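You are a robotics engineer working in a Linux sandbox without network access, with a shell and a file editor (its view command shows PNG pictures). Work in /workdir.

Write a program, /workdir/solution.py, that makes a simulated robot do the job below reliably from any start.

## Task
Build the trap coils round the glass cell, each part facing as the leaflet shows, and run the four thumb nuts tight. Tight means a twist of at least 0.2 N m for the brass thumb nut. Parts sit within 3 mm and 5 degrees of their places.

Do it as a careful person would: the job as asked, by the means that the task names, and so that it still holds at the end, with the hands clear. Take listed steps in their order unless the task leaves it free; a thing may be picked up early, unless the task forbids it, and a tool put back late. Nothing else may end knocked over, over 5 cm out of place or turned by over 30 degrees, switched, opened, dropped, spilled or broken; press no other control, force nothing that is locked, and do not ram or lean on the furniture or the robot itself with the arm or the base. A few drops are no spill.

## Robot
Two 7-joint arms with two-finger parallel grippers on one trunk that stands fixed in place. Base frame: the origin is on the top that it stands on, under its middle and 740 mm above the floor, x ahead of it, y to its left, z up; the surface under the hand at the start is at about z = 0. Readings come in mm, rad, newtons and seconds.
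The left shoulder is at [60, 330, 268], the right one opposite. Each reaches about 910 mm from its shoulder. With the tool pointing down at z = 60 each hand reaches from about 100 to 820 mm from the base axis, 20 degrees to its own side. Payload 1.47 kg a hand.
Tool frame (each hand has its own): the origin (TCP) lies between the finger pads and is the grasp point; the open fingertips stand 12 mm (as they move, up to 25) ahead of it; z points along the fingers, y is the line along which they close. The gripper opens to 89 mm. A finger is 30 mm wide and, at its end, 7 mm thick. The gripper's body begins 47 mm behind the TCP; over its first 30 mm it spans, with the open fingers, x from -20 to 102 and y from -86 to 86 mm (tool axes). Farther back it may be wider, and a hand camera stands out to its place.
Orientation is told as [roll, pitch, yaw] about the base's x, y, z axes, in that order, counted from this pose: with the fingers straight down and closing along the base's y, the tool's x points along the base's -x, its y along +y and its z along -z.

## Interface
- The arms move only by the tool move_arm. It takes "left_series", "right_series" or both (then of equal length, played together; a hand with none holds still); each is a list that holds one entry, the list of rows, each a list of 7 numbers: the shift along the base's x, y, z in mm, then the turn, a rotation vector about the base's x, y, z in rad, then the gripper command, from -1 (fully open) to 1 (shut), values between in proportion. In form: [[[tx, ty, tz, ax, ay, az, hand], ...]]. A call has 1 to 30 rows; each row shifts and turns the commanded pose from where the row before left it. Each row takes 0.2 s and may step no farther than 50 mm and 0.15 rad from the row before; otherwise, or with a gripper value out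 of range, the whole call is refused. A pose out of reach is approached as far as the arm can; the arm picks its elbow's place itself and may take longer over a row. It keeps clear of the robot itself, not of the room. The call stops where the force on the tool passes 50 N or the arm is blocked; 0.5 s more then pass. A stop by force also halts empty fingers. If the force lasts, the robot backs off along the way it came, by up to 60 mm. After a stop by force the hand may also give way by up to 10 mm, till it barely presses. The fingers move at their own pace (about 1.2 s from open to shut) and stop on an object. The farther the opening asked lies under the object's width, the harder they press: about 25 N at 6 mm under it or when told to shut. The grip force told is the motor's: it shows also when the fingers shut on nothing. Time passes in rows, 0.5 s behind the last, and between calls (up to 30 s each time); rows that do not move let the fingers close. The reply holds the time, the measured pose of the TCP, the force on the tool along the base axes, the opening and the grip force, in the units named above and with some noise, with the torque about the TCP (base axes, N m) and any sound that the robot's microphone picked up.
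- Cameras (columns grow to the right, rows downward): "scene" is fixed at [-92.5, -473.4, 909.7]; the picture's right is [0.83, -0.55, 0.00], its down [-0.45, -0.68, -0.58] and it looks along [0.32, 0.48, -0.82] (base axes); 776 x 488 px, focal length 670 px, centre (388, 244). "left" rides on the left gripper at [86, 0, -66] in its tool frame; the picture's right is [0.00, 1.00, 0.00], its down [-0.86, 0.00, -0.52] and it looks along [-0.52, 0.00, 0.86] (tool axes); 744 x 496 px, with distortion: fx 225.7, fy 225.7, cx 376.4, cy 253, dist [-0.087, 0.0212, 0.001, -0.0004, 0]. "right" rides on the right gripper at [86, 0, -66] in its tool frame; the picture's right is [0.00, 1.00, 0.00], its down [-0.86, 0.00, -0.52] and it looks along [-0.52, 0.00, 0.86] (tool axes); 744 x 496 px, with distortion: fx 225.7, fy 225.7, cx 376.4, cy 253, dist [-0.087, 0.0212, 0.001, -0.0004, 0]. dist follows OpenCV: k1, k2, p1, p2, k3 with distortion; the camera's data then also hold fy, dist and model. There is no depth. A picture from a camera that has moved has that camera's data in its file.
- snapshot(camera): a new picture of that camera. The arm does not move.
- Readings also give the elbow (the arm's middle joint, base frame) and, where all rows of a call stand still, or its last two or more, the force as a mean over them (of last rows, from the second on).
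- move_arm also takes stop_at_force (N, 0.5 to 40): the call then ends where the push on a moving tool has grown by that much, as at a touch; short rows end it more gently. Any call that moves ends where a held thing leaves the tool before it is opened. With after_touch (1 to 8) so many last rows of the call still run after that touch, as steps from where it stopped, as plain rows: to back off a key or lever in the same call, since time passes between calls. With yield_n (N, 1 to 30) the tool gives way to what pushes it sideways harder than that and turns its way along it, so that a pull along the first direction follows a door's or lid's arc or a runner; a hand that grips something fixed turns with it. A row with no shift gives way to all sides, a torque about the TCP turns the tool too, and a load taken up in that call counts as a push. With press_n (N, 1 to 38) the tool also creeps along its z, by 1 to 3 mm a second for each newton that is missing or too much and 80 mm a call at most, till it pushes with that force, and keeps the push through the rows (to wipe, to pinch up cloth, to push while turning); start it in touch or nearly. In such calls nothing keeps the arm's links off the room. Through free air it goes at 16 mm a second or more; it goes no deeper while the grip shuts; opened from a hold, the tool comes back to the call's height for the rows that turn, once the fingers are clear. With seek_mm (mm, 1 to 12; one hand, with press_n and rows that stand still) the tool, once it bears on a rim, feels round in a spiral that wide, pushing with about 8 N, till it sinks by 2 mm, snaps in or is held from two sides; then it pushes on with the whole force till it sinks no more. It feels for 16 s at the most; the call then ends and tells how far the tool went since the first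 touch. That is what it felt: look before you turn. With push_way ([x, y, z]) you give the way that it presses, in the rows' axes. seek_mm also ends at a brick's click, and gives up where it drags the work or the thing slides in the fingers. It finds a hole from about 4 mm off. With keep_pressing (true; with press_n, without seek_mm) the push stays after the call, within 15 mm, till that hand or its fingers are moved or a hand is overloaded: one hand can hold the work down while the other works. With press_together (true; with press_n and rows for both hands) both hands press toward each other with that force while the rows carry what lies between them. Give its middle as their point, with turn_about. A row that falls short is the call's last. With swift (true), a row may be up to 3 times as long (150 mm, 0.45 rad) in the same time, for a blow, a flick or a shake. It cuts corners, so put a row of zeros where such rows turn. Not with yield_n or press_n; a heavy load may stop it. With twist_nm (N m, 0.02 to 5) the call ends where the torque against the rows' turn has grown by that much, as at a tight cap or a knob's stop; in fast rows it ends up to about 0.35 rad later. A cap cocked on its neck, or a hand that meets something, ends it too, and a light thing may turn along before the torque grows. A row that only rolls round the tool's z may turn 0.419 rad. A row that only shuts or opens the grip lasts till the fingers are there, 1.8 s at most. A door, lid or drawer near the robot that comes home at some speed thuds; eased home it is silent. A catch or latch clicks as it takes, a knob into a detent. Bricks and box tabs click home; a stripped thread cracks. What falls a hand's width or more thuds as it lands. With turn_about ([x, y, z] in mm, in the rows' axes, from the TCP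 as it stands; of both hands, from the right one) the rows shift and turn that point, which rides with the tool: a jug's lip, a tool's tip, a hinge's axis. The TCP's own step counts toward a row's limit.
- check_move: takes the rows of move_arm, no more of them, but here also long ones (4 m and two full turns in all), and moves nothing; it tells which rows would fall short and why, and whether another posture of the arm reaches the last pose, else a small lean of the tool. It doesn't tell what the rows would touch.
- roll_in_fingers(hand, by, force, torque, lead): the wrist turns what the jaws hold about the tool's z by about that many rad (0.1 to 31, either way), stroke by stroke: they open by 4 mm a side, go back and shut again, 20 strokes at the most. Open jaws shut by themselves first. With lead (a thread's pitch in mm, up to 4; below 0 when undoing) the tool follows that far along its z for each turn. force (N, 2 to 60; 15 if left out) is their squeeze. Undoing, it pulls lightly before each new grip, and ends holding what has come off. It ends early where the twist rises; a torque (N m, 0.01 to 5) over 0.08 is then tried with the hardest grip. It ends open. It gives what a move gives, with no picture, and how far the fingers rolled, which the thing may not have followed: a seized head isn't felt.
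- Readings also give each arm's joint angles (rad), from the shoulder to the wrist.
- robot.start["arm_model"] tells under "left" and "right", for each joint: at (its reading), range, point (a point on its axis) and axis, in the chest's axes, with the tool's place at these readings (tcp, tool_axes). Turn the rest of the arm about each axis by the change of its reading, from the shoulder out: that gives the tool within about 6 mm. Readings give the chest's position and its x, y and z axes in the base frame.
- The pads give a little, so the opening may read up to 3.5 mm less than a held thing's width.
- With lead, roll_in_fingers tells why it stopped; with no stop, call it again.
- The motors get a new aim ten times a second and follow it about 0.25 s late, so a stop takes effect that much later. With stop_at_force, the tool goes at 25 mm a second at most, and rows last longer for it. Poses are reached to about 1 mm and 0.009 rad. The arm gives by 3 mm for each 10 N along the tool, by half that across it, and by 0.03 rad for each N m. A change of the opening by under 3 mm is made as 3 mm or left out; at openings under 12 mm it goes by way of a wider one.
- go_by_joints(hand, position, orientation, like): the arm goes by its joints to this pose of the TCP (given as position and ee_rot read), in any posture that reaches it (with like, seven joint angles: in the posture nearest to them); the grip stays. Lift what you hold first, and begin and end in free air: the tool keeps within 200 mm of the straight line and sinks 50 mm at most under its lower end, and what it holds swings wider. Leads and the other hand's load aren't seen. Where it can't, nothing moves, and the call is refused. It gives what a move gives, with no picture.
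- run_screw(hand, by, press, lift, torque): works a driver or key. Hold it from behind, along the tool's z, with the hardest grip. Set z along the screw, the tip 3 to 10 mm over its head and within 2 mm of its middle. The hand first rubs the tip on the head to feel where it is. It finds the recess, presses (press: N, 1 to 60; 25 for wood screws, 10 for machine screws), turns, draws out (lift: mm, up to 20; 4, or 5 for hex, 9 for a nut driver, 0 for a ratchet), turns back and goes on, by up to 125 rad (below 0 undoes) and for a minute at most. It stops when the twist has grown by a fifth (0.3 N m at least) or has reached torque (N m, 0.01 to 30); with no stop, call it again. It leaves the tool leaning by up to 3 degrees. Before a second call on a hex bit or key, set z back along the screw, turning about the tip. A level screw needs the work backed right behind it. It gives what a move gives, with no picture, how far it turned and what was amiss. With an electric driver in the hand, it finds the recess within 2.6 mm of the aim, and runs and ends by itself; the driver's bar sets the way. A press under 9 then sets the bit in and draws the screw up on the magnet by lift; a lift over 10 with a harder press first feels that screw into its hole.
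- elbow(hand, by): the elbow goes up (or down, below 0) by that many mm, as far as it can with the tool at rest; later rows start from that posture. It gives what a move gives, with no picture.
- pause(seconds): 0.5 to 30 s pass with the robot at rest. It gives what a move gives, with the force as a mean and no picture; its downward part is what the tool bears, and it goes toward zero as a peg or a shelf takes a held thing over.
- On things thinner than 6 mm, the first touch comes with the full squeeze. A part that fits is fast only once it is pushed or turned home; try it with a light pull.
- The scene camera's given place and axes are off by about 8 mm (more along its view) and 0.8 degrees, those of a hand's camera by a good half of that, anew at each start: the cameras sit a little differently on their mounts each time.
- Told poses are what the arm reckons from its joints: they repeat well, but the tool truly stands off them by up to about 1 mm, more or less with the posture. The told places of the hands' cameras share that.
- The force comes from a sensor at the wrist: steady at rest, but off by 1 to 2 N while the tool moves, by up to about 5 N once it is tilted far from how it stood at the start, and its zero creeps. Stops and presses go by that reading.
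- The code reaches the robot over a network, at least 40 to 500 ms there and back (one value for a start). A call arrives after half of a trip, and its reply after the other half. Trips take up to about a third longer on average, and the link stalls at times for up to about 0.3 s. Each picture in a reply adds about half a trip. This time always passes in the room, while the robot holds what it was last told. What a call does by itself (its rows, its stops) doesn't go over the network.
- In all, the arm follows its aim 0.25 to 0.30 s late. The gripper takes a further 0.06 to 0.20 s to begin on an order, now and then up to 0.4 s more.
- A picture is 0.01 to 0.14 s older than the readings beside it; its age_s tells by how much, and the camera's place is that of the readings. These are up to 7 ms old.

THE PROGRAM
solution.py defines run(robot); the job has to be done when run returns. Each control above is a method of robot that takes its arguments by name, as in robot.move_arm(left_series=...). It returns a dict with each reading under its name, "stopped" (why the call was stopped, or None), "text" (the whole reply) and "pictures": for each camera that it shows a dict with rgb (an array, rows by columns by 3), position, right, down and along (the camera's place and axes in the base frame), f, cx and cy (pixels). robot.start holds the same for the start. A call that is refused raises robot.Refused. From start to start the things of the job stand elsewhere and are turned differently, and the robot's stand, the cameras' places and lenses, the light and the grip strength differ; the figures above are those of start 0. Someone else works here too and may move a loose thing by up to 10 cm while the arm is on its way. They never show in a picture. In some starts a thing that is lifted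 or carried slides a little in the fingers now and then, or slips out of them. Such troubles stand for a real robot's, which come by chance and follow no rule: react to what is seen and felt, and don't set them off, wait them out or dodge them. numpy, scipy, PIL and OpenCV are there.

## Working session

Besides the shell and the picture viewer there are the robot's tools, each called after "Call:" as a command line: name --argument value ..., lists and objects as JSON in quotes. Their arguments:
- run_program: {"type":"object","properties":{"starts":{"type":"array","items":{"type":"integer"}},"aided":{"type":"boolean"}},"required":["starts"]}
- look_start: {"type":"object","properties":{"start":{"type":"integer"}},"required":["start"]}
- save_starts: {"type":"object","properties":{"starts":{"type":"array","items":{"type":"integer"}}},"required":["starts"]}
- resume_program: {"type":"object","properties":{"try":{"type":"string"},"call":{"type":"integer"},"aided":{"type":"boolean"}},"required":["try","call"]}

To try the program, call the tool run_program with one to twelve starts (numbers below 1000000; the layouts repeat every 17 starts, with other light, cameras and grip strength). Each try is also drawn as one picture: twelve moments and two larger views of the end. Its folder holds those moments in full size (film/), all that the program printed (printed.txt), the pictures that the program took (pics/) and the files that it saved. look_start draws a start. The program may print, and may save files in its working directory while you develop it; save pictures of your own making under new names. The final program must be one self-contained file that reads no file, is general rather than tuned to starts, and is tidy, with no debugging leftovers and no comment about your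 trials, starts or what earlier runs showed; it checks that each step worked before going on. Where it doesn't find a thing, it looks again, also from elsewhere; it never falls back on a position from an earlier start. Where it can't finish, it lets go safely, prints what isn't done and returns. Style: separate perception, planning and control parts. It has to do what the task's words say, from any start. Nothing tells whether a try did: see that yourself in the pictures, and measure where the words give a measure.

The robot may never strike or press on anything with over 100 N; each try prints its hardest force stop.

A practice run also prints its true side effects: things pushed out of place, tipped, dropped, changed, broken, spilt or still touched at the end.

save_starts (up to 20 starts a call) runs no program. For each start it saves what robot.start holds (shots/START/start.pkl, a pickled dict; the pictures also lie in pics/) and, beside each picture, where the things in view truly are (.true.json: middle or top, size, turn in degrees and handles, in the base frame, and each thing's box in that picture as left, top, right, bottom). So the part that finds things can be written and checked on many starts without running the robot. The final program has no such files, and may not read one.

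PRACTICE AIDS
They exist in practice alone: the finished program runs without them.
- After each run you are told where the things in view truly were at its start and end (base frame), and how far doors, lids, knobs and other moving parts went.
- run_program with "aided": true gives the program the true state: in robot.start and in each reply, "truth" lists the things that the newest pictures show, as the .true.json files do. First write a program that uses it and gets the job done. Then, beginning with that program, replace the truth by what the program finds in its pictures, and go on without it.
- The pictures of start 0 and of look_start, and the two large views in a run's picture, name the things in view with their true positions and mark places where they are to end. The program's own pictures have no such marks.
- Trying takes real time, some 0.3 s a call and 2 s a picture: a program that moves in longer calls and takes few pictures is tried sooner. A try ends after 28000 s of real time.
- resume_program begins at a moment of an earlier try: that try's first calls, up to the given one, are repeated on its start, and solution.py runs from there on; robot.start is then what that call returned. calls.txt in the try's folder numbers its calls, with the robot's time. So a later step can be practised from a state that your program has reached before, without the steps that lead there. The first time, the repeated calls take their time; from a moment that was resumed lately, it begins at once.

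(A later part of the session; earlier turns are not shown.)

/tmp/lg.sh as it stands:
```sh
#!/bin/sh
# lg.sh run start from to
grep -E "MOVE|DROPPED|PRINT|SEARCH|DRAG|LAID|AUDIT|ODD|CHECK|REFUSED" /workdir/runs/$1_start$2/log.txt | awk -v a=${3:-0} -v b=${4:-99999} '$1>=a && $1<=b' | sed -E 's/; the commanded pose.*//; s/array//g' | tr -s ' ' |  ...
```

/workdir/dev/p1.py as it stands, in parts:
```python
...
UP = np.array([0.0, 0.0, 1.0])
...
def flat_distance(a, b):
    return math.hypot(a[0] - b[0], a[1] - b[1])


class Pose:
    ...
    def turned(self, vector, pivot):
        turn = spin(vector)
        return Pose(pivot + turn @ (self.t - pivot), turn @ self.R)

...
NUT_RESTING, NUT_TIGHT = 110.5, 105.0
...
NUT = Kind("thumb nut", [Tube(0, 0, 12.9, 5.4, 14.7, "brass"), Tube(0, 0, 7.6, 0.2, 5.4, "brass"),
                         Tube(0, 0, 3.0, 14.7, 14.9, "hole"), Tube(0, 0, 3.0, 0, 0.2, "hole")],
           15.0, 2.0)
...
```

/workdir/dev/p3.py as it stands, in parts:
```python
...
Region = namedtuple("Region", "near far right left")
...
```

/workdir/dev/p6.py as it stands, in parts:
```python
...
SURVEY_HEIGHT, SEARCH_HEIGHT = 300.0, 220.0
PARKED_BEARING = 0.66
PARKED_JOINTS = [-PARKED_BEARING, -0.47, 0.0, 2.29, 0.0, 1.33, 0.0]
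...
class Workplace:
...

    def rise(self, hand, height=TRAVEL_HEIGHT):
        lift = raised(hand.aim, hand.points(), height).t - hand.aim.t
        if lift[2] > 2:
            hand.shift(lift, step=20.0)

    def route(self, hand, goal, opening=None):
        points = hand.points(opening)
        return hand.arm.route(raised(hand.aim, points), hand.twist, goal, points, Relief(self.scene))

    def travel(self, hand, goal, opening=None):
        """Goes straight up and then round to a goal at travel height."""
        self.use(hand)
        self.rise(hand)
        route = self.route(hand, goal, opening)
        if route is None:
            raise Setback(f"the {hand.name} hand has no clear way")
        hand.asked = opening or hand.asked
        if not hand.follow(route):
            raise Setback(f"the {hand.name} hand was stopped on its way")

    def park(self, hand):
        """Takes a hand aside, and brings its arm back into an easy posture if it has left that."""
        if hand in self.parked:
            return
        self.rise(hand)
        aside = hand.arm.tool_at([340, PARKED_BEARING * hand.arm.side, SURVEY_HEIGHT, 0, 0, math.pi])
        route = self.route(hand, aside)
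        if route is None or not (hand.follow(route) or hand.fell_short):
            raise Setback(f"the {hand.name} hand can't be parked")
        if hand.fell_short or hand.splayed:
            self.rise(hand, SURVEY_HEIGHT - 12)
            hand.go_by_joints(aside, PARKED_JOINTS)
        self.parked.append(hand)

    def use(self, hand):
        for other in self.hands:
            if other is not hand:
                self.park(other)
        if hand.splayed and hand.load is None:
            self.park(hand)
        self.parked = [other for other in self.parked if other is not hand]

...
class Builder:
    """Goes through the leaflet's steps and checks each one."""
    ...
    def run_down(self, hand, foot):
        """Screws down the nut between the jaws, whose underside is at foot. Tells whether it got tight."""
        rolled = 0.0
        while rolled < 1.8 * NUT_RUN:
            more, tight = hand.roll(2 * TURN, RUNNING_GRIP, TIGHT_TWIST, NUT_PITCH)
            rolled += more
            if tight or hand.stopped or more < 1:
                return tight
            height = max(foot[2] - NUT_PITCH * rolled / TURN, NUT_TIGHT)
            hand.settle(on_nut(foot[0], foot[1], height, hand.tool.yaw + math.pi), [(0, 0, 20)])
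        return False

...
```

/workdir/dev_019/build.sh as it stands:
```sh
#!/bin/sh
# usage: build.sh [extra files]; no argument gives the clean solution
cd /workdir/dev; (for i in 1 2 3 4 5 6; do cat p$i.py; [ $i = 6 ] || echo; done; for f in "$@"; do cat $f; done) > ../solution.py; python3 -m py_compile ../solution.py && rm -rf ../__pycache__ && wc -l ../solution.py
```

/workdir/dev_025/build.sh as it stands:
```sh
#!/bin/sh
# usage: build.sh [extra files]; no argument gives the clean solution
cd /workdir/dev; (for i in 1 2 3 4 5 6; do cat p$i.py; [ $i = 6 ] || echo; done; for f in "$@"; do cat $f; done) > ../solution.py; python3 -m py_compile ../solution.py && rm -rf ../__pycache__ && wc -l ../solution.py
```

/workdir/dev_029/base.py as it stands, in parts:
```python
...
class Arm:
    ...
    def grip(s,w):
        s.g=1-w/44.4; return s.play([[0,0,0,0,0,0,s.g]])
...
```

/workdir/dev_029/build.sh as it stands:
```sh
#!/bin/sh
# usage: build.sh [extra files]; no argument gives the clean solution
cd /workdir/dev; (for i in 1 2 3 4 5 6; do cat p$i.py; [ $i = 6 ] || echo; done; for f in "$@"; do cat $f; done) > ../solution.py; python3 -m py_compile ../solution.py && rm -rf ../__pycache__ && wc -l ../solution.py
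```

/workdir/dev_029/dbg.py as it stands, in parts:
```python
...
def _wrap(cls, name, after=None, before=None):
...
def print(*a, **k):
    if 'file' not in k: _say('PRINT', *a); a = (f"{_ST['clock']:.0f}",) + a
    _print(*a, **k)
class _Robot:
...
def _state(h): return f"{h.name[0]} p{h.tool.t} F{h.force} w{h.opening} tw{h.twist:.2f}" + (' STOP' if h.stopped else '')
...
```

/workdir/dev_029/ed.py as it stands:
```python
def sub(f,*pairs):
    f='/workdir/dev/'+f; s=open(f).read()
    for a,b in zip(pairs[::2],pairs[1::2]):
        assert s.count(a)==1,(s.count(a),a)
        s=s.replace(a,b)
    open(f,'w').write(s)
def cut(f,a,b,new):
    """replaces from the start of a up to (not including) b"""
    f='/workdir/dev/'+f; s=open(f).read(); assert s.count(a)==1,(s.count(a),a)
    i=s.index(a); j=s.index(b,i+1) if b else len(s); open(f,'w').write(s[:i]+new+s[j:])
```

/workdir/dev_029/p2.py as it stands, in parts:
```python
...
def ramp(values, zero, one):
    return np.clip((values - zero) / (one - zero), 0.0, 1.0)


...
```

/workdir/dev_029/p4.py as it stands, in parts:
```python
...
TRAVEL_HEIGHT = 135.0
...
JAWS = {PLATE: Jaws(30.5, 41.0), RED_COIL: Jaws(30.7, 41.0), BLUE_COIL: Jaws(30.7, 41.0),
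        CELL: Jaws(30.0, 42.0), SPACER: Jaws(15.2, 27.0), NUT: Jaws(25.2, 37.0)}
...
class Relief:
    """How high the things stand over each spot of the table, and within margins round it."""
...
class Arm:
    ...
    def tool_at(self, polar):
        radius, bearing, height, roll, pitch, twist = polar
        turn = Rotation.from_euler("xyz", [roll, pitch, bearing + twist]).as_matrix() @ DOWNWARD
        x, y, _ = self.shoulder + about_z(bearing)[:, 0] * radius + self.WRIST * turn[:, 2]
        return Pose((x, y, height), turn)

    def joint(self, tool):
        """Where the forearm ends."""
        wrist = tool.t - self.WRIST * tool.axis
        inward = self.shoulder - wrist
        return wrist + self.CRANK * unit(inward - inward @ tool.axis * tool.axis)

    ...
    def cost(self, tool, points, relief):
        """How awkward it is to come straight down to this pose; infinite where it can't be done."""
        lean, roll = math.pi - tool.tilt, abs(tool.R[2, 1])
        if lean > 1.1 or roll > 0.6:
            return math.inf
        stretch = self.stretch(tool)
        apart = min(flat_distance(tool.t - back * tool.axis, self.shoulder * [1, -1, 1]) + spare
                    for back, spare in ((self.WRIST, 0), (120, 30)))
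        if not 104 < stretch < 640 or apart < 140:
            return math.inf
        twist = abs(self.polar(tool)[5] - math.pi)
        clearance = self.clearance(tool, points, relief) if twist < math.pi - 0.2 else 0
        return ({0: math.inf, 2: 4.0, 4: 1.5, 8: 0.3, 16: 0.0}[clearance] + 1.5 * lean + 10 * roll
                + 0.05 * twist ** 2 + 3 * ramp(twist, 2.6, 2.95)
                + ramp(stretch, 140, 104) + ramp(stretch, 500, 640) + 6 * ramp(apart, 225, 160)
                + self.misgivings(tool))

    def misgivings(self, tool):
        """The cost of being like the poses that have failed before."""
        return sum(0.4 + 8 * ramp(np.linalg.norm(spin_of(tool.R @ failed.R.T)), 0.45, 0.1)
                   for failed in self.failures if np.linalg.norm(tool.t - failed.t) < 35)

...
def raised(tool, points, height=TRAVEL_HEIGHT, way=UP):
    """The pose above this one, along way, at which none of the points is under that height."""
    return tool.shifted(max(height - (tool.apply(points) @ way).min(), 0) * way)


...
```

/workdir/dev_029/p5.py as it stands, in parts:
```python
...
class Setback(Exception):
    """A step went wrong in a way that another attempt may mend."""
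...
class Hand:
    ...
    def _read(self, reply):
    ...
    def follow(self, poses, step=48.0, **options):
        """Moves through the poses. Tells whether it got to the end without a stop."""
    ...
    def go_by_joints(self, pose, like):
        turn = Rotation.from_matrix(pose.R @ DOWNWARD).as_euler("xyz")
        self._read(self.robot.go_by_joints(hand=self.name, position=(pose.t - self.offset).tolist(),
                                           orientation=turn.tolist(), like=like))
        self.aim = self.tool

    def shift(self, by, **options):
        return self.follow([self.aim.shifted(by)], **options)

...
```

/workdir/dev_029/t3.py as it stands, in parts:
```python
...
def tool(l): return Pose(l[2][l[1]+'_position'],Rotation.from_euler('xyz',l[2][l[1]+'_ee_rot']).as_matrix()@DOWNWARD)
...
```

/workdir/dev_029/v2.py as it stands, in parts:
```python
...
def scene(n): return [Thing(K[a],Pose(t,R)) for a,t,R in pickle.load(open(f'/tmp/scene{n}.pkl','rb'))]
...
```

```bash
cd /workdir && cat > /tmp/e2.py <<'EOF'
exec(open('/workdir/dev/ed.py').read())
sub('p5.py', '''    def shift(self, by, **options):
''', '''    def lift_elbow(self):
        """Brings the elbow up as far as it goes, with the tool at rest."""
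        self._read(self.robot.elbow(hand=self.name, by=200.0))
        self.aim = self.tool

    def shift(self, by, **options):
''')
cut('p6.py', '    def rise(self, hand, height=TRAVEL_HEIGHT):', '    def use(self, hand):', '''    def rise(self, hand, height=TRAVEL_HEIGHT):
        """Goes straight up till the hand and its load are over that height. Tells whether they are."""
        def lift():
            return raised(hand.aim, hand.points(), height).t - hand.aim.t

        if lift()[2] > 2 and not hand.shift(lift(), step=20.0) and hand.fell_short:
            hand.lift_elbow()
            hand.shift(lift(), step=20.0)
        return lift()[2] < 8

    def route(self, hand, goal, opening=None):
        points = hand.points(opening)
        return hand.arm.route(raised(hand.aim, points), hand.twist, goal, points, Relief(self.scene))

    def swing(self, hand, goal, opening=None):
        """Goes straight up and then round to a goal at travel height. Tells whether it got there."""
        clear = self.rise(hand)
        route = self.route(hand, goal, opening)
        if route is None:
            raise Setback(f"the {hand.name} hand has no clear way")
        if not clear and not hand.follow(route[:1], step=5.0, stop_at_force=6.0):
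            return False
        hand.asked = opening or hand.asked
        return hand.follow(route)

    def travel(self, hand, goal, opening=None):
        self.use(hand)
        if not self.swing(hand, goal, opening):
            raise Setback(f"the {hand.name} hand was stopped on its way")

    def park(self, hand):
        """Takes a hand aside, and brings its arm back into an easy posture if it has left that."""
        if hand in self.parked:
            return
        aside = hand.arm.tool_at([340, PARKED_BEARING * hand.arm.side, SURVEY_HEIGHT, 0, 0, math.pi])
        if not (self.swing(hand, aside) or hand.fell_short):
            raise Setback(f"the {hand.name} hand was stopped on its way aside")
        if hand.fell_short or hand.splayed:
            self.rise(hand, SURVEY_HEIGHT - 12)
            if hand.tool.t[2] < SEARCH_HEIGHT:
                raise Setback(f"the {hand.name} hand can't get up high enough to be parked")
            hand.go_by_joints(aside, PARKED_JOINTS)
        self.parked.append(hand)

''')
sub('p6.py', '''            if tight or hand.stopped or more < 1:
                return tight
''', '''            ended = tight or hand.stopped or more < 1
            if hand.splayed:
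                hand.lift_elbow()
            if ended:
                return tight
''')
sub('p4.py', '''                + ramp(stretch, 140, 104) + ramp(stretch, 500, 640) + 6 * ramp(apart, 225, 160)
                + self.misgivings(tool))''', '''                + 5 * ramp(flat_distance(self.joint(tool), self.shoulder), 140, 105)
                + ramp(stretch, 500, 640) + 6 * ramp(apart, 225, 160) + self.misgivings(tool))''')
EOF
python3 /tmp/e2.py; sed -n 452,466p runs/029_start66/calls.txt; sed -n 296,312p runs/029_start66/log.txt | cut -c1-200; ls /tmp/scene*.pkl | wc -l; (python3 dev/t7.py 0 1 2 3 4 5 6 7 > /tmp/t7a.txt 2>&1 &  python3 dev/t7.py 8 9 10 11 12 13 14 16 > /tmp/t7b.txt 2>&1; wait); cat /tmp/t7a.txt /tmp/t7b.txt
```

```text
452 951.7 s move_arm
453 952.9 s move_arm
454 954.1 s move_arm
455 955.5 s move_arm
456 956.7 s move_arm
457 958.5 s move_arm
458 959.5 s move_arm
459 960.5 s move_arm
460 1017.4 s roll_in_fingers
461 1018.4 s move_arm
462 1019.9 s move_arm
463 1022.8 s roll_in_fingers
464 1024.2 s move_arm
465 1025.2 s move_arm
466 1026.2 s move_arm
  943.8 c446   view 54 l p[176.92 212.84 163.4 ] F[-0.5  0.4  0. ] w25.5 tw3.38
  943.8 c446   refit carry thumb nut q0.68 d[ 1.25  0.04 -0.  ] r[ 0.01  0.31 -0.06]
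  943.8 c446 INSERT thumb nut seated [177.68 211.48 138.5 ] entry 142.0
  945.9 c447   settle 1 miss 0.16 l p[174.02 207.84 145.1 ] F[-0.5  0.2  0.1] w25.5 tw3.39
  947.6 c448   lower 135.0 l p[174.32 207.44 141.9 ] F[-0.4  0.2  0.7] w25.5 tw3.39 STOP
  949.6 c450   bear 141.90 l p[174.52 207.44 141.9 ] F[-0.4  0.   0.8] w25.5 tw3.39
  949.6 c450   TRY sound [174.22 207.87 142.01] sunk 0.11
  956.7 c456   settle 5 miss 0.22 l p[177.72 211.74 145.1 ] F[-0.3  0.5 -0.2] w25.5 tw3.37
  958.5 c457   lower 134.9 l p[177.72 211.44 139.  ] F[-2.   1.1  0.8] w25.2 tw3.36 STOP
  960.5 c459   bear 139.00 l p[177.72 211.44 139.  ] F[-0.9  0.1  0.7] w25.2 tw3.36
  960.5 c459   TRY feel [177.61 211.54 141.89] sunk 2.89
  960.5 c459   SLIDE True 0.61
 1017.4 c460   roll (12.566, False) l p[176.92 211.84 136.8 ] F[-0.4  0.3  0.4] w38.7 tw0.71 tilt 0.006
 1019.9 c462   settle 2 miss 0.20 l p[176.52 212.54 138.4 ] F[-0.3  0.4  0.5] w38.7 tw0.81
 1022.8 c463   ODD roll_in_fingers the wrist has no room to roll {}
 1022.8 c463   roll (0.0, False) l p[176.32 212.54 138.5 ] F[-1.5 -0.4  0.7] w26.0 tw0.81 STOP tilt 0.004
 1022.8 c463 RUNDOWN mount False
16
{'copper plate': 926, 'red coil': 778, 'blue coil': 762, 'glass cell': 1162, 'spacer': 413, 'thumb nut': 819} 4.051891803741455
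0 7s
     spacer [ 399. -336.    8.] t90 R w15.2 clear[8, 16] lean[60, 30] roll0.00 D360 RELAY [ 405. -375.   29.] t0  2s
     thumb nut [ 235. -306.   11.] t43 R w25.2 clear[8, 16] lean[43, 0] roll0.00 D146 RELAY [ 240. -105.    7.] t0  1s
1 6s
     thumb nut [  90. -225.    8.] t0 R w25.2 clear[16, 16] lean[30, 30] roll0.00 D174 RELAY [150. -75.   7.] t0  2s
2 6s
     spacer [ 273. -424.    7.] t89 R w15.2 clear[8, 16] lean[59, 30] roll0.00 D232 RELAY [ 420. -390.   29.] t0  2s
3 7s
     thumb nut [ 164. -299.    8.] t0 R w25.2 clear[16, 16] lean[30, 30] roll0.00 D166 RELAY [ 330. -375.    7.] t0  2s
4 9s
     thumb nut [ 128. -226.    8.] t0 R w25.2 clear[16, 16] lean[30, 30] roll0.00 D189 RELAY [ 210. -105.    7.] t0  2s
5 8s
     thumb nut [ 135. -431.    8.] t0 R w25.2 clear[16, 16] lean[30, 30] roll0.00 D190 RELAY [ 330. -300.    7.] t0  2s
6 9s
     thumb nut [ 196. -290.    8.] t0 R w25.2 clear[16, 16] lean[15, 15] roll0.00 D139 RELAY [ 210. -105.    8.] t0  2s
     thumb nut [ 454. -244.   11.] t43 R w25.2 clear[8, 16] lean[28, 15] roll0.00 D462 RELAY [ 435. -105.    8.] t0  1s
7 6s
{'copper plate': 926, 'red coil': 778, 'blue coil': 762, 'glass cell': 1162, 'spacer': 413, 'thumb nut': 819} 3.8282365798950195
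8 8s
     thumb nut [ 171. -221.    8.] t0 R w25.2 clear[16, 16] lean[15, 15] roll0.00 D145 RELAY [150. -75.   8.] t0  1s
     thumb nut [  91. -232.    8.] t0 R w25.2 clear[16, 16] lean[30, 30] roll0.00 D168 RELAY [150. -75.   7.] t0  2s
9 5s
     spacer [ 156. -313.   29.] t0 R w15.2 clear[16, 8] lean[30, 30] roll0.00 D170   1s
10 5s
     spacer [ 133. -405.   29.] t0 R w15.2 clear[16, 8] lean[30, 30] roll0.00 D177   1s
11 6s
     glass cell [219. 315.  22.] t0 L w30.0 clear[16, 16] lean[30, 30] roll0.00 D123   0s
12 6s
     thumb nut [ 293. -160.   11.] t43 L w25.2 clear[8, 16] lean[43, 0] roll0.00 D334 RELAY [300. -75.   8.] t0  1s
13 14s
     spacer [ 485. -294.    8.] t90 R w15.2 clear[16, 16] lean[30, 60] roll0.00 D499 RELAY [ 270. -150.   29.] t0  3s
     thumb nut [87. -9.  8.] t0 L w25.2 clear[16, 16] lean[15, 15] roll0.00 D293 RELAY [150. -15.   8.] t0  1s
14 7s
     thumb nut [ 125. -435.    8.] t0 R w25.2 clear[16, 16] lean[30, 30] roll0.00 D189 RELAY [ 330. -300.    7.] t0  2s
16 17s
     spacer [ -10. -237.   29.] t0 R w15.2 clear[16, 8] lean[30, 30] roll0.00 D188  NOROUTE(False, False) 2s
     spacer [ -10. -237.   29.] t0 R w15.2 clear[16, 8] lean[30, 30] roll0.00 D183  NOROUTE(False, False) 2s
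     spacer [ -10. -237.   29.] t0 R w15.2 clear[16, 8] lean[30, 30] roll0.00 D160  NOROUTE(False, False) 3s
     spacer [ -10. -237.   29.] t0 L w15.2 clear[16, 16] lean[30, 30] roll0.00 D457   3s
     thumb nut [   5. -189.    8.] t0 R w25.2 clear[16, 16] lean[15, 15] roll0.00 D148 RELAY [ 240. -120.    8.] t0  1s
```

```bash
cd /workdir && sed 's#/workdir/dev/#/workdir/dev_029/#' dev/t7.py > /tmp/t7old.py; (python3 /tmp/t7old.py 0 1 2 3 4 5 6 7 > /tmp/t7c.txt 2>&1 &  python3 /tmp/t7old.py 8 9 10 11 12 13 14 16 > /tmp/t7d.txt 2>&1; wait); cat /tmp/t7c.txt /tmp/t7d.txt; grep -B1 -h "out of reach" runs/029_start*/log.txt | grep -E "ODD" | grep -v "other arm" | cut -c1-230 | head -40
```

```text
{'copper plate': 926, 'red coil': 778, 'blue coil': 762, 'glass cell': 1162, 'spacer': 413, 'thumb nut': 819} 3.8696701526641846
0 8s
     spacer [ 399. -336.    8.] t90 R w15.2 clear[8, 16] lean[60, 30] roll0.00 D360 RELAY [ 405. -375.   29.] t0  2s
     thumb nut [ 235. -306.   11.] t43 R w25.2 clear[8, 16] lean[43, 0] roll0.00 D146 RELAY [ 240. -105.    7.] t0  1s
1 6s
     thumb nut [  90. -225.    8.] t0 R w25.2 clear[8, 16] lean[15, 15] roll0.00 D106 RELAY [150. -75.   8.] t0  1s
2 6s
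     spacer [ 273. -424.    7.] t89 R w15.2 clear[8, 16] lean[59, 30] roll0.00 D232 RELAY [ 420. -390.   29.] t0  2s
3 6s
     thumb nut [ 164. -299.    8.] t0 R w25.2 clear[8, 16] lean[15, 15] roll0.00 D108 RELAY [ 330. -375.    8.] t0  2s
4 5s
     thumb nut [ 128. -226.    8.] t0 R w25.2 clear[16, 16] lean[15, 15] roll0.00 D121 RELAY [ 210. -105.    8.] t0  1s
5 5s
     thumb nut [ 135. -431.    8.] t0 R w25.2 clear[16, 16] lean[15, 15] roll0.00 D122 RELAY [ 330. -300.    8.] t0  0s
6 7s
     thumb nut [ 196. -290.    8.] t0 R w25.2 clear[16, 16] lean[15, 15] roll0.00 D139 RELAY [ 210. -105.    8.] t0  1s
     thumb nut [ 454. -244.   11.] t43 R w25.2 clear[8, 16] lean[28, 15] roll0.00 D462 RELAY [ 435. -105.    8.] t0  1s
7 5s
{'copper plate': 926, 'red coil': 778, 'blue coil': 762, 'glass cell': 1162, 'spacer': 413, 'thumb nut': 819} 4.321470737457275
8 8s
     thumb nut [ 171. -221.    8.] t0 R w25.2 clear[16, 16] lean[15, 15] roll0.00 D145 RELAY [150. -75.   8.] t0  1s
     thumb nut [  91. -232.    8.] t0 R w25.2 clear[16, 16] lean[30, 30] roll0.00 D168 RELAY [150. -75.   7.] t0  2s
9 7s
     spacer [ 156. -313.   29.] t0 R w15.2 clear[16, 8] lean[30, 30] roll0.00 D170   2s
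10 6s
     spacer [ 133. -405.   29.] t0 R w15.2 clear[16, 8] lean[30, 30] roll0.00 D177   1s
11 5s
     glass cell [219. 315.  22.] t0 L w30.0 clear[16, 16] lean[30, 30] roll0.00 D123   0s
12 7s
     thumb nut [ 293. -160.   11.] t43 L w25.2 clear[8, 16] lean[43, 0] roll0.00 D334 RELAY [300. -75.   8.] t0  1s
13 8s
     spacer [ 485. -294.    8.] t90 R w15.2 clear[16, 16] lean[30, 60] roll0.00 D499 RELAY [ 270. -150.   29.] t0  2s
     thumb nut [87. -9.  8.] t0 L w25.2 clear[16, 16] lean[15, 15] roll0.00 D293 RELAY [150. -15.   8.] t0  1s
14 5s
     thumb nut [ 125. -435.    8.] t0 R w25.2 clear[16, 16] lean[15, 15] roll0.00 D121 RELAY [ 330. -300.    8.] t0  0s
16 11s
     spacer [ -10. -237.   29.] t0 R w15.2 clear[16, 8] lean[15, 15] roll0.00 D123  NOROUTE(False, False) 1s
     spacer [ -10. -237.   29.] t0 R w15.2 clear[8, 8] lean[15, 15] roll0.00 D120  NOROUTE(False, False) 2s
     thumb nut [   5. -189.    8.] t0 R w25.2 clear[16, 16] lean[15, 15] roll0.00 D148 RELAY [ 240. -120.    8.] t0  1s
  117.0 c50 ODD rejoint from (array([ 328.5, -538.3,  299.7]), array([ -74.9, -545. ,  422.9]), False) r p[ 328.7 -538.7  300.9] F[ 0.  -0.1 -0.2] w88.9 tw3.13
 1025.2 c465   ODD move_arm None {'left hand out of reach, approached as far as the arm can': "row 1 (row 1: the arm would meet the robot's body; short by 6.0 mm and 0.0 rad)"}
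 1026.2 c466   ODD move_arm None {'left hand out of reach, approached as far as the arm can': "row 1 (row 1: the arm would meet the robot's body; short by 25.0 mm and 0.0 rad)"}
 1028.9 c469   ODD move_arm None {'left hand out of reach, approached as far as the arm can': "row 1 (row 1: the arm would meet the robot's body; short by 17.0 mm and 0.0 rad)"}
 1030.0 c470   ODD move_arm None {'left hand out of reach, approached as far as the arm can': "row 1 (row 1: the arm would meet the robot's body; short by 22.0 mm and 0.14 rad)"}
 1031.0 c471   ODD move_arm None {'left hand out of reach, approached as far as the arm can': "row 1 (row 1: the arm would meet the robot's body; short by 19.0 mm and 0.0 rad)"}
  462.3 c245   ODD move_arm None {'right hand out of reach, approached as far as the arm can': "row 1 (row 1: the arm would meet the robot's body; short by 4.0 mm and 0.0 rad)"}
 1513.3 c595   ODD move_arm None {'right hand out of reach, approached as far as the arm can': "row 3 (row 3: the arm would meet the robot's body; short by 4.0 mm and 0.0 rad)"}
  464.2 c280   ODD move_arm None {'right hand out of reach, approached as far as the arm can': "row 2 (row 2: the arm would meet the robot's body; short by 5.0 mm and 0.0 rad)"}
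  479.8 c292   ODD move_arm None {'right hand out of reach, approached as far as the arm can': "row 1 (row 1: the arm would meet the robot's body; short by 3.0 mm and 0.0 rad)"}
  493.7 c302   ODD move_arm None {'right hand out of reach, approached as far as the arm can': "row 1 (row 1: the arm would meet the robot's body; short by 3.0 mm and 0.0 rad)"}
  510.4 c313   ODD move_arm None {'right hand out of reach, approached as far as the arm can': "row 1 (row 1: the arm would meet the robot's body; short by 5.0 mm and 0.0 rad)"}
  418.7 c241   ODD move_arm None {'right hand out of reach, approached as far as the arm can': "row 2 (row 2: the arm would meet the robot's body; short by 4.0 mm and 0.0 rad)"}
  507.5 c294   ODD move_arm None {'right hand out of reach, approached as far as the arm can': "row 1 (row 1: the arm would meet the robot's body; short by 4.0 mm and 0.0 rad)"}
  508.4 c295   ODD move_arm None {'right hand out of reach, approached as far as the arm can': "row 1 (row 1: the arm would meet the robot's body; short by 5.0 mm and 0.0 rad)"}
  519.6 c303   ODD move_arm None {'right hand out of reach, approached as far as the arm can': "row 2 (row 2: the arm would meet the robot's body; short by 5.0 mm and 0.0 rad)"}
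  520.5 c304   ODD move_arm None {'right hand out of reach, approached as far as the arm can': "row 1 (row 1: the arm would meet the robot's body; short by 4.0 mm and 0.0 rad)"}
  541.5 c315   ODD move_arm None {'right hand out of reach, approached as far as the arm can': "row 2 (row 2: the arm would meet the robot's body; short by 5.0 mm and 0.0 rad)"}
  542.4 c316   ODD move_arm None {'right hand out of reach, approached as far as the arm can': "row 1 (row 1: the arm would meet the robot's body; short by 4.0 mm and 0.0 rad)"}
  564.5 c327   ODD move_arm None {'right hand out of reach, approached as far as the arm can': "row 1 (row 1: the arm would meet the robot's body; short by 5.0 mm and 0.0 rad)"}
  565.4 c328   ODD move_arm None {'right hand out of reach, approached as far as the arm can': "row 1 (row 1: the arm would meet the robot's body; short by 5.0 mm and 0.0 rad)"}
  635.7 c329   ODD move_arm None {'right hand out of reach, approached as far as the arm can': "row 2 (row 2: the arm would meet the robot's body; short by 4.0 mm and 0.0 rad)"}
  649.4 c339   ODD move_arm None {'right hand out of reach, approached as far as the arm can': "row 2 (row 2: the arm would meet the robot's body; short by 4.0 mm and 0.0 rad)"}
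  669.3 c353   ODD move_arm None {'right hand out of reach, approached as far as the arm can': "row 2 (row 2: the arm would meet the robot's body; short by 5.0 mm and 0.0 rad)"}
```

```bash
cd /workdir && /tmp/lg.sh 029 67 250 1700 200 | grep -v rejoint | head -60
```

```text
 273.8 c126 MOVE glass cell [384.85 5.98 22. ] arm 1 seat from t0 w30.0 roll0.00 lean 0 0 twist 2.3 4.0 D383
 354.4 c174 MOVE spacer [ 438.06 -332.76 28.8 ] arm -1 seat from t0 w15.2 roll0.00 lean 0 0 twist 3.1 3.2 D305
 401.2 c204 MOVE spacer [ 273.53 -233.03 28.8 ] arm -1 seat from t0 w15.2 roll0.00 lean 0 0 twist 3.2 3.6 D164
 450.6 c239 MOVE spacer [ 64.11 -144.85 28.8 ] arm -1 seat from t0 w15.2 roll0.00 lean 0 0 twist 2.9 3.4 D121
 462.3 c245 ODD move_arm None {'right hand out of reach, approached as far as the arm can': "row 1 (row 1: the arm would meet the robot's body; short by 4.0 mm and 0.0 rad)"}
 463.3 c246 PRINT Spacer: it is out of reach.
 465.7 c248 MOVE spacer [ 65.59 -145.28 28.8 ] arm -1 seat from t0 w15.2 roll0.00 lean 0 0 twist 2.4 3.6 D117
 554.0 c310 CHECK ["row 15 (row 15: the arm would meet the robot's body; short by 19.0 mm and 0.052 rad; another posture of the arm reaches the last pose)"]
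 571.9 c313 MOVE spacer [ -11.79 -238.78 28.8 ] arm -1 seat from t0 w15.2 roll0.00 lean 30 30 twist 2.6 3.5 D143
 628.8 c350 MOVE blue coil [ 316.53 -152.49 9.5 ] arm -1 seat from t0 w30.7 roll0.00 lean 0 0 twist 2.7 5.1 D223
 682.3 c384 MOVE copper plate [278.15 261.02 4. ] arm -1 seat from t0 w30.5 roll0.00 lean 0 0 twist 2.0 3.6 D530
 735.3 c416 MOVE thumb nut [119.2 57.95 7.5 ] arm 1 seat from t0 w25.2 roll0.00 lean 0 0 twist 1.1 3.2 D203
 965.2 c461 MOVE thumb nut [ 278.05 -389.7 15.5 ] arm -1 seat from t0 w25.2 roll0.00 lean 0 0 twist 2.4 3.0 D151
 1187.2 c505 MOVE thumb nut [ 357.63 -329.15 7.5 ] arm -1 seat from t0 w25.2 roll0.00 lean 0 0 twist 3.1 3.1 D222
 1414.2 c553 CHECK ["row 7, 8, 9, 10, 11, 13 (row 7: the arm would meet the robot's body; short by 8.0 mm and 0.035 rad; another posture of the arm reaches the last pose)"]
 1421.7 c555 CHECK ['row 10, 11, 12, 13, 14, 15, 16 (row 10: the arm would meet the other arm; short by 31.0 mm and 0.07 rad; another posture of the arm reaches the last p']
 1424.4 c557 CHECK ["row 13 (row 13: the arm would meet the robot's body; short by 4.0 mm and 0.052 rad; another posture of the arm reaches the last pose)"]
 1427.3 c559 CHECK ['row 10, 11, 12, 13, 14, 15, 16, 17 (row 10: the arm would meet the other arm; short by 68.0 mm and 0.175 rad; another posture of the arm reaches the l']
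 1430.3 c561 MOVE thumb nut [ 4.67 -190.08 7.5 ] arm -1 relay [ 240. -120. 0.] t0 from t0 w25.2 roll0.00 lean 15 15 twist 2.5 2.9 D127
 1449.1 c569 PRINT Thumb nut: the fingers came down on something.
 1474.1 c579 SEARCH [61, 62] MISSING [] thumb nut [ 5. -191. 8.] t0
 1487.3 c582 CHECK ['row 10, 11, 12, 13, 14, 15 (row 10: the arm would meet the other arm; short by 35.0 mm and 0.035 rad; another posture of the arm reaches the last pose']
 1490.7 c584 MOVE thumb nut [ 5.02 -190.82 7.5 ] arm -1 relay [ 240. -120. 0.] t0 from t0 w25.2 roll0.00 lean 15 15 twist 2.5 2.9 D127
 1513.3 c595 ODD move_arm None {'right hand out of reach, approached as far as the arm can': "row 3 (row 3: the arm would meet the robot's body; short by 4.0 mm and 0.0 rad)"}
 1514.5 c596 PRINT Thumb nut: it is out of reach.
 1527.2 c601 CHECK ['row 10, 11, 12, 13, 14, 15, 16, 17 (row 10: the arm would meet the other arm; short by 103.0 mm and 0.314 rad; another posture of the arm reaches the ']
 1527.2 c602 CHECK ['row 10, 11, 12, 13, 14, 15, 16 (row 10: the arm would meet the other arm; short by 31.0 mm and 0.017 rad; another posture of the arm reaches the last ']
 1535.5 c604 MOVE thumb nut [ 4.45 -190.61 7.5 ] arm -1 relay [ 240. -120. 0.] t0 from t0 w25.2 roll0.00 lean 15 15 twist 5.7 2.7 D127
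 1559.6 c615 PRINT Thumb nut: the fingers came down on something.
 1584.6 c624 SEARCH [65, 66] MISSING [] thumb nut [ 5. -190. 8.] t0
 1596.3 c626 CHECK ['row 10, 11, 12, 13, 14, 15, 16, 18, 19, 20, 21, 22, 23 (row 10: the arm would meet the other arm; short by 80.0 mm and 0.279 rad; another posture of t']
 1601.6 c628 MOVE thumb nut [ 5.01 -190.44 7.5 ] arm -1 relay [ 240. -120. 0.] t0 from t0 w25.2 roll0.00 lean 15 15 twist 0.7 2.7 D125
 1626.7 c638 PRINT Thumb nut: the fingers came down on something.
 1631.5 c640 ODD move_arm stopped in row 6 (right hand): the arm was blocked (arm near the robot's body)
 1631.5 c640 PRINT One view is left out: the right hand was stopped on its way.
 1640.9 c644 SEARCH [68] MISSING ['thumb nut'] 
 1670.6 c656 SEARCH [69, 70, 71] MISSING [] thumb nut [ 3. -191. 8.] t0
 1682.0 c658 CHECK ['row 10, 11, 12, 13, 14, 15, 16 (row 10: the arm would meet the other arm; short by 43.0 mm and 0.0 rad; another posture of the arm reaches the last po']
 1692.8 c661 CHECK ['row 10, 11, 12, 13, 14, 15, 16, 17 (row 10: the arm would meet the other arm; short by 38.0 mm and 0.14 rad; another posture of the arm reaches the la']
 1699.8 c663 MOVE thumb nut [ 3.48 -191.15 7.5 ] arm -1 relay [ 240. -120. -0.] t0 from t0 w25.2 roll0.00 lean 30 30 twist 2.4 2.5 D141
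```

```bash
cd /workdir && cat > dev/x3.py <<'EOF'

def run(robot):
    b = Builder(_Robot(robot)); h = b.hands[0]; h.jaws = JAWS[NUT]
    b.scene.table = Region(-70, 730, -600, 600)
    _wrap(Hand, 'lift_elbow', lambda r, e, h: print('elbow', e, '->', h.elbow, _state(h), h.stopped, h.splayed), lambda h: h.elbow)
    _wrap(Hand, 'roll', lambda r, e, h, *a: print('roll', r, e, '->', h.elbow, _state(h), h.stopped, h.splayed), lambda h, *a: h.elbow)
    print('start', h.elbow, _state(h), h.splayed)
    h.asked = 0.0
    foot = np.array([h.tool.t[0], h.tool.t[1], NUT_RESTING])
    print('tight', b.run_down(h, foot))
    h.grip(37.0); print('rise', b.place.rise(h), _state(h), h.elbow)
    b.place.park(h); print('parked', _state(h), h.elbow)
EOF
sh dev/build.sh dbg.py x3.py
```

```text
2527 ../solution.py
```

Call:
resume_program --try "029_start66" --call 459

```text
start 66: the program crashed; ended at 1036 s after 16 calls; force stops 0; side effects: none; picture: runs/030_start66/film.png
truly, at the start (base frame, mm): coil stand middle [217.0, 194.0, 57.0], turned 1.0 degrees; copper cooling plate middle [272.0, 404.0, 4.0], turned -38.0 degrees; red coil middle [286.0, 8.0, 10.0], turned -82.0 degrees; glass vacuum cell middle [232.0, 567.0, 22.0], turned 117.0 degrees; blue coil middle [428.0, -7.0, 10.0], turned -107.0 degrees; copper cooling plate middle [417.0, 343.0, 4.0], turned -85.0 degrees; black spacer middle [366.0, -171.0, 37.0], turned 178.0 degrees; black spacer middle [142.0, -246.0, 29.0], turned 90.0 degrees; black spacer middle [471.0, -97.0, 29.0], turned 2.0 degrees; black spacer middle [389.0, -278.0, 29.0], turned 14.0 degrees; brass thumb nut middle [625.0, -130.0, 8.0], turned -5.0 degrees; brass thumb nut middle [170.0, -130.0, 8.0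], turned -65.0 degrees; brass thumb nut middle [511.0, -186.0, 8.0], turned -35.0 degrees; coil leaflet middle [619.0, 190.0, 133.0], turned -90.0 degrees; peg board middle [340.0, -145.0, 12.0], turned -90.0 degrees
truly, at the end (base frame, mm): coil stand middle [217.0, 194.0, 57.0], turned 1.0 degrees; copper cooling plate middle [212.0, 172.0, 101.0], turned 1.0 degrees; red coil middle [222.0, 172.0, 39.0], turned 1.0 degrees; glass vacuum cell middle [217.0, 212.0, 70.0], turned 1.0 degrees; blue coil middle [223.0, 173.0, 87.0], turned 1.0 degrees; copper cooling plate middle [212.0, 172.0, 25.0], turned 1.0 degrees; black spacer middle [177.0, 212.0, 63.0], turned 133.0 degrees; black spacer middle [258.0, 213.0, 63.0], turned 31.0 degrees; black spacer middle [259.0, 134.0, 63.0], turned 95.0 degrees; black spacer middle [179.0, 132.0, 63.0], turned 44.0 degrees; brass thumb nut middle [96.0, 167.0, 8.0], turned 51.0 degrees; brass thumb nut middle [625.0, -130.0, 8.0], turned -5.0 degrees; brass thumb nut middle [258.0, 133.0, 112.0], turned -81.0 degrees; brass thumb nut middle [177.0, 212.0, 116.0], turned -30.0 degrees; splitter cube middle [239.0, -732.0, 45.0], turned -90.0 degrees; mirror mount middle [171.0, -732.0, 49.0], turned -90.0 degrees
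0 start [-72.9 556.  408.1] l p[178.2 210.9 139. ] F[-0.9  0.1  0.7] w25.2 tw3.36 False
1017 roll (12.566, False) [-72.9 556.  408.1] -> [161.1 609.1 247.1] l p[177.6 211.2 136.9] F[-0.4  0.3  0.4] w38.7 tw0.71  True
1019 elbow [161.1 609.1 247.1] -> [ 83.  621.  324.9] l p[177.6 210.8 137.1] F[-0.4  0.5  0.7] w38.7 tw0.50 STOP out of reach True
1022 roll (0.0, False) [ 82.8 621.  324. ] -> [ 83.1 621.1 325. ] l p[177.8 210.8 138.4] F[-0.5  0.1  0.7] w26.0 tw0.50 STOP the wrist has no room to roll True
1024 elbow [ 83.1 621.1 325. ] -> [ 69.8 620.1 335.1] l p[177.7 210.8 138.4] F[-0.3 -0.1  0.5] w26.0 tw0.46 STOP out of reach True
1024 tight False
1027 elbow [ 69.8 620.1 335.1] -> [ 31.  611.1 362. ] l p[178.  211.3 139.9] F[-0.3  0.3  0.4] w36.9 tw0.35 STOP out of reach True
1028 rise False l p[178.  211.2 140. ] F[-0.4  0.2  0.4] w36.9 tw0.35 STOP [ 31.  611.1 362. ]
1030 elbow [ 31.  611.1 362. ] -> [ 31.  611.1 362. ] l p[178.  211.2 140. ] F[-0.4  0.3  0.5] w36.9 tw0.35 STOP out of reach True
1034 elbow [ 29.9 611.  362.1] -> [-23.  588.  391.9] l p[178.2 210.9 141.2] F[-0.3  0.4  0.3] w36.9 tw0.20 STOP out of reach True
Traceback (most recent call last):
  File "solution.py", line 2527, in run
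    b.place.park(h); print('parked', _state(h), h.elbow)
    ~~~~~~~~~~~~^^^
  File "solution.py", line 1821, in park
    raise Setback(f"the {hand.name} hand can't get up high enough to be parked")
<run_path>.Setback: the left hand can't get up high enough to be parked
```

```bash
cd /workdir && cat > /tmp/e3.py <<'EOF'
exec(open('/workdir/dev/ed.py').read())
sub('p5.py', '''    def shift(self, by, **options):
''', '''    def unwind(self):
        """Turns the open, upright hand back to the middle of its travel, and brings the elbow up."""
        self.grip(self.jaws.opening)
        self.follow([self.aim.turned((math.pi - self.twist) * UP, self.aim.t)], stop_at_force=10.0)
        self.lift_elbow()

    def shift(self, by, **options):
''')
sub('p6.py', '''                hand.lift_elbow()
            if ended:''', '''                hand.unwind()
            if ended:''')
EOF
python3 /tmp/e3.py; sed -i 's/^    h.asked = 0.0/    _wrap(Hand, "follow", lambda r, e, h, *a, **k: print("  follow", r, h.elbow, _state(h), h.stopped))\n    h.asked = 0.0/' dev/x3.py; sh dev/build.sh dbg.py x3.py
```

```text
2534 ../solution.py
```

Call:
resume_program --try "029_start66" --call 459

```text
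start 66: the program ran to its end; ended at 1160 s after 22 calls; force stops 0; side effects: none; picture: runs/031_start66/film.png
truly, at the start (base frame, mm): coil stand middle [217.0, 194.0, 57.0], turned 1.0 degrees; copper cooling plate middle [272.0, 404.0, 4.0], turned -38.0 degrees; red coil middle [286.0, 8.0, 10.0], turned -82.0 degrees; glass vacuum cell middle [232.0, 567.0, 22.0], turned 117.0 degrees; blue coil middle [428.0, -7.0, 10.0], turned -107.0 degrees; copper cooling plate middle [417.0, 343.0, 4.0], turned -85.0 degrees; black spacer middle [366.0, -171.0, 37.0], turned 178.0 degrees; black spacer middle [142.0, -246.0, 29.0], turned 90.0 degrees; black spacer middle [471.0, -97.0, 29.0], turned 2.0 degrees; black spacer middle [389.0, -278.0, 29.0], turned 14.0 degrees; brass thumb nut middle [625.0, -130.0, 8.0], turned -5.0 degrees; brass thumb nut middle [170.0, -130.0, 8.0], turned -65.0 degrees; brass thumb nut middle [511.0, -186.0, 8.0], turned -35.0 degrees; coil leaflet middle [619.0, 190.0, 133.0], turned -90.0 degrees; peg board middle [340.0, -145.0, 12.0], turned -90.0 degrees
truly, at the end (base frame, mm): coil stand middle [217.0, 194.0, 57.0], turned 1.0 degrees; copper cooling plate middle [212.0, 172.0, 101.0], turned 1.0 degrees; red coil middle [222.0, 172.0, 39.0], turned 1.0 degrees; glass vacuum cell middle [217.0, 212.0, 70.0], turned 1.0 degrees; blue coil middle [223.0, 173.0, 87.0], turned 1.0 degrees; copper cooling plate middle [212.0, 172.0, 25.0], turned 1.0 degrees; black spacer middle [177.0, 212.0, 63.0], turned 133.0 degrees; black spacer middle [258.0, 213.0, 63.0], turned 31.0 degrees; black spacer middle [259.0, 134.0, 63.0], turned 95.0 degrees; black spacer middle [179.0, 132.0, 63.0],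 turned 44.0 degrees; brass thumb nut middle [96.0, 167.0, 8.0], turned 51.0 degrees; brass thumb nut middle [625.0, -130.0, 8.0], turned -5.0 degrees; brass thumb nut middle [258.0, 133.0, 112.0], turned -81.0 degrees; brass thumb nut middle [177.0, 212.0, 112.0], turned -44.0 degrees; splitter cube middle [239.0, -732.0, 45.0], turned -90.0 degrees; mirror mount middle [171.0, -732.0, 49.0], turned -90.0 degrees
 (12.566, False) [-72.9 556.  408.1] -> [179.1 598.1 219.1] l p[177.5 211.8 137.5] F[-0.1  0.3  0.6] w38.7 tw0.77  True
1018   follow True [179.1 598.1 219.1] l p[177.5 211.9 137.4] F[-0.3  0.2  0.5] w35.9 tw0.77 
1023   follow True [ 51.8 617.  347. ] l p[177.4 211.6 137.3] F[-0.3  0.2  0.4] w35.9 tw2.80 
1024 elbow [ 51.8 617.  347. ] -> [-94.9 541.1 409. ] l p[177.3 211.4 137.6] F[-0.7  0.2  0.8] w35.9 tw2.32 STOP out of reach False
1025   follow True [-94.9 540.  412.1] l p[178.8 211.9 137.9] F[-0.4  0.2  0.6] w35.9 tw2.31 
1027   follow True [-91.1 537.9 416.9] l p[178.  210.5 138.5] F[-0.3  0.3  0.6] w35.9 tw2.31 
1028   follow True [-93.1 539.  414. ] l p[178.2 210.4 138.4] F[-0.3  0.3  0.5] w35.9 tw2.31 
1029   follow True [-94.2 540.2 411.8] l p[178.1 211.6 138. ] F[-0.3  0.3  0.5] w35.9 tw2.31 
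1030   follow True [-91.9 539.9 413.9] l p[178.1 211.2 138.3] F[-0.5  0.3  0.6] w35.9 tw2.31 
1031   follow True [-91. 538. 418.] l p[178.6 210.3 138.5] F[-0.2  0.4  0.4] w35.9 tw2.31 
1032   follow True [-93.9 539.1 413. ] l p[178.2 211.1 138.3] F[-0.4  0.3  0.4] w35.9 tw2.31 
1084 roll (12.566, False) [-93.9 539.1 413. ] -> [-114.1  522.9  412.9] l p[177.2 211.6 135.2] F[-0.2  0.2  0.4] w38.5 tw2.22  False
1085   follow True [-112.   521.9  416.9] l p[178.3 210.6 136.3] F[-0.2  0.2  0.4] w38.5 tw2.23 
1086   follow True [-112.   521.9  416.9] l p[178.3 210.6 136.4] F[-0.2  0.4  0.4] w38.5 tw2.23 
1087   follow True [-113.   523.1  415.1] l p[177.9 211.7 136.7] F[-0.3  0.   0.4] w38.5 tw2.23 
1088   follow True [-112.  522.  416.] l p[178.2 210.8 136.3] F[0.  0.1 0.3] w38.5 tw2.23 
1138 roll (12.566, False) [-112.  522.  416.] -> [-113.9  523.   414.1] l p[177.2 211.6 133.5] F[-0.3  0.1  0.2] w38.5 tw2.21  False
1139   follow True [-113.   521.1  417. ] l p[178.2 211.  134.3] F[-0.3  0.1  0.1] w38.5 tw2.21 
1152 roll (0.017, True) [-113.   521.1  417. ] -> [-99.  535.  414.1] l p[177.1 211.6 134.2] F[-0.2  0.   0.2] w38.5 tw1.96 STOP the twist at the wrist rose to the torque asked for False
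1152 tight True
1154   follow True [-99.2 535.8 413.9] l p[177.1 211.6 134.2] F[-0.2  0.   0.2] w38.5 tw1.96 
1155   follow True [-98.9 538.9 409.2] l p[176.5 211.8 159.2] F[-0.3  0.2  0. ] w38.5 tw1.97 
1155 rise True l p[176.5 211.8 159.2] F[-0.3  0.2  0. ] w38.5 tw1.97 [-98.9 538.9 409.2]
1160   follow True [-43.  327.9 547. ] l p[328.1 539.  300. ] F[-0.4  0.3  0. ] w38.5 tw3.31 
1160 parked l p[328.1 539.  300. ] F[-0.4  0.3  0. ] w38.5 tw3.31 [-43.  327.9 547. ]
```

```bash
cd /workdir && sh dev/build.sh dbg.py && awk 'length > 110 {print FILENAME": "FNR": "length}' dev/p?.py
```

```text
2521 ../solution.py
```

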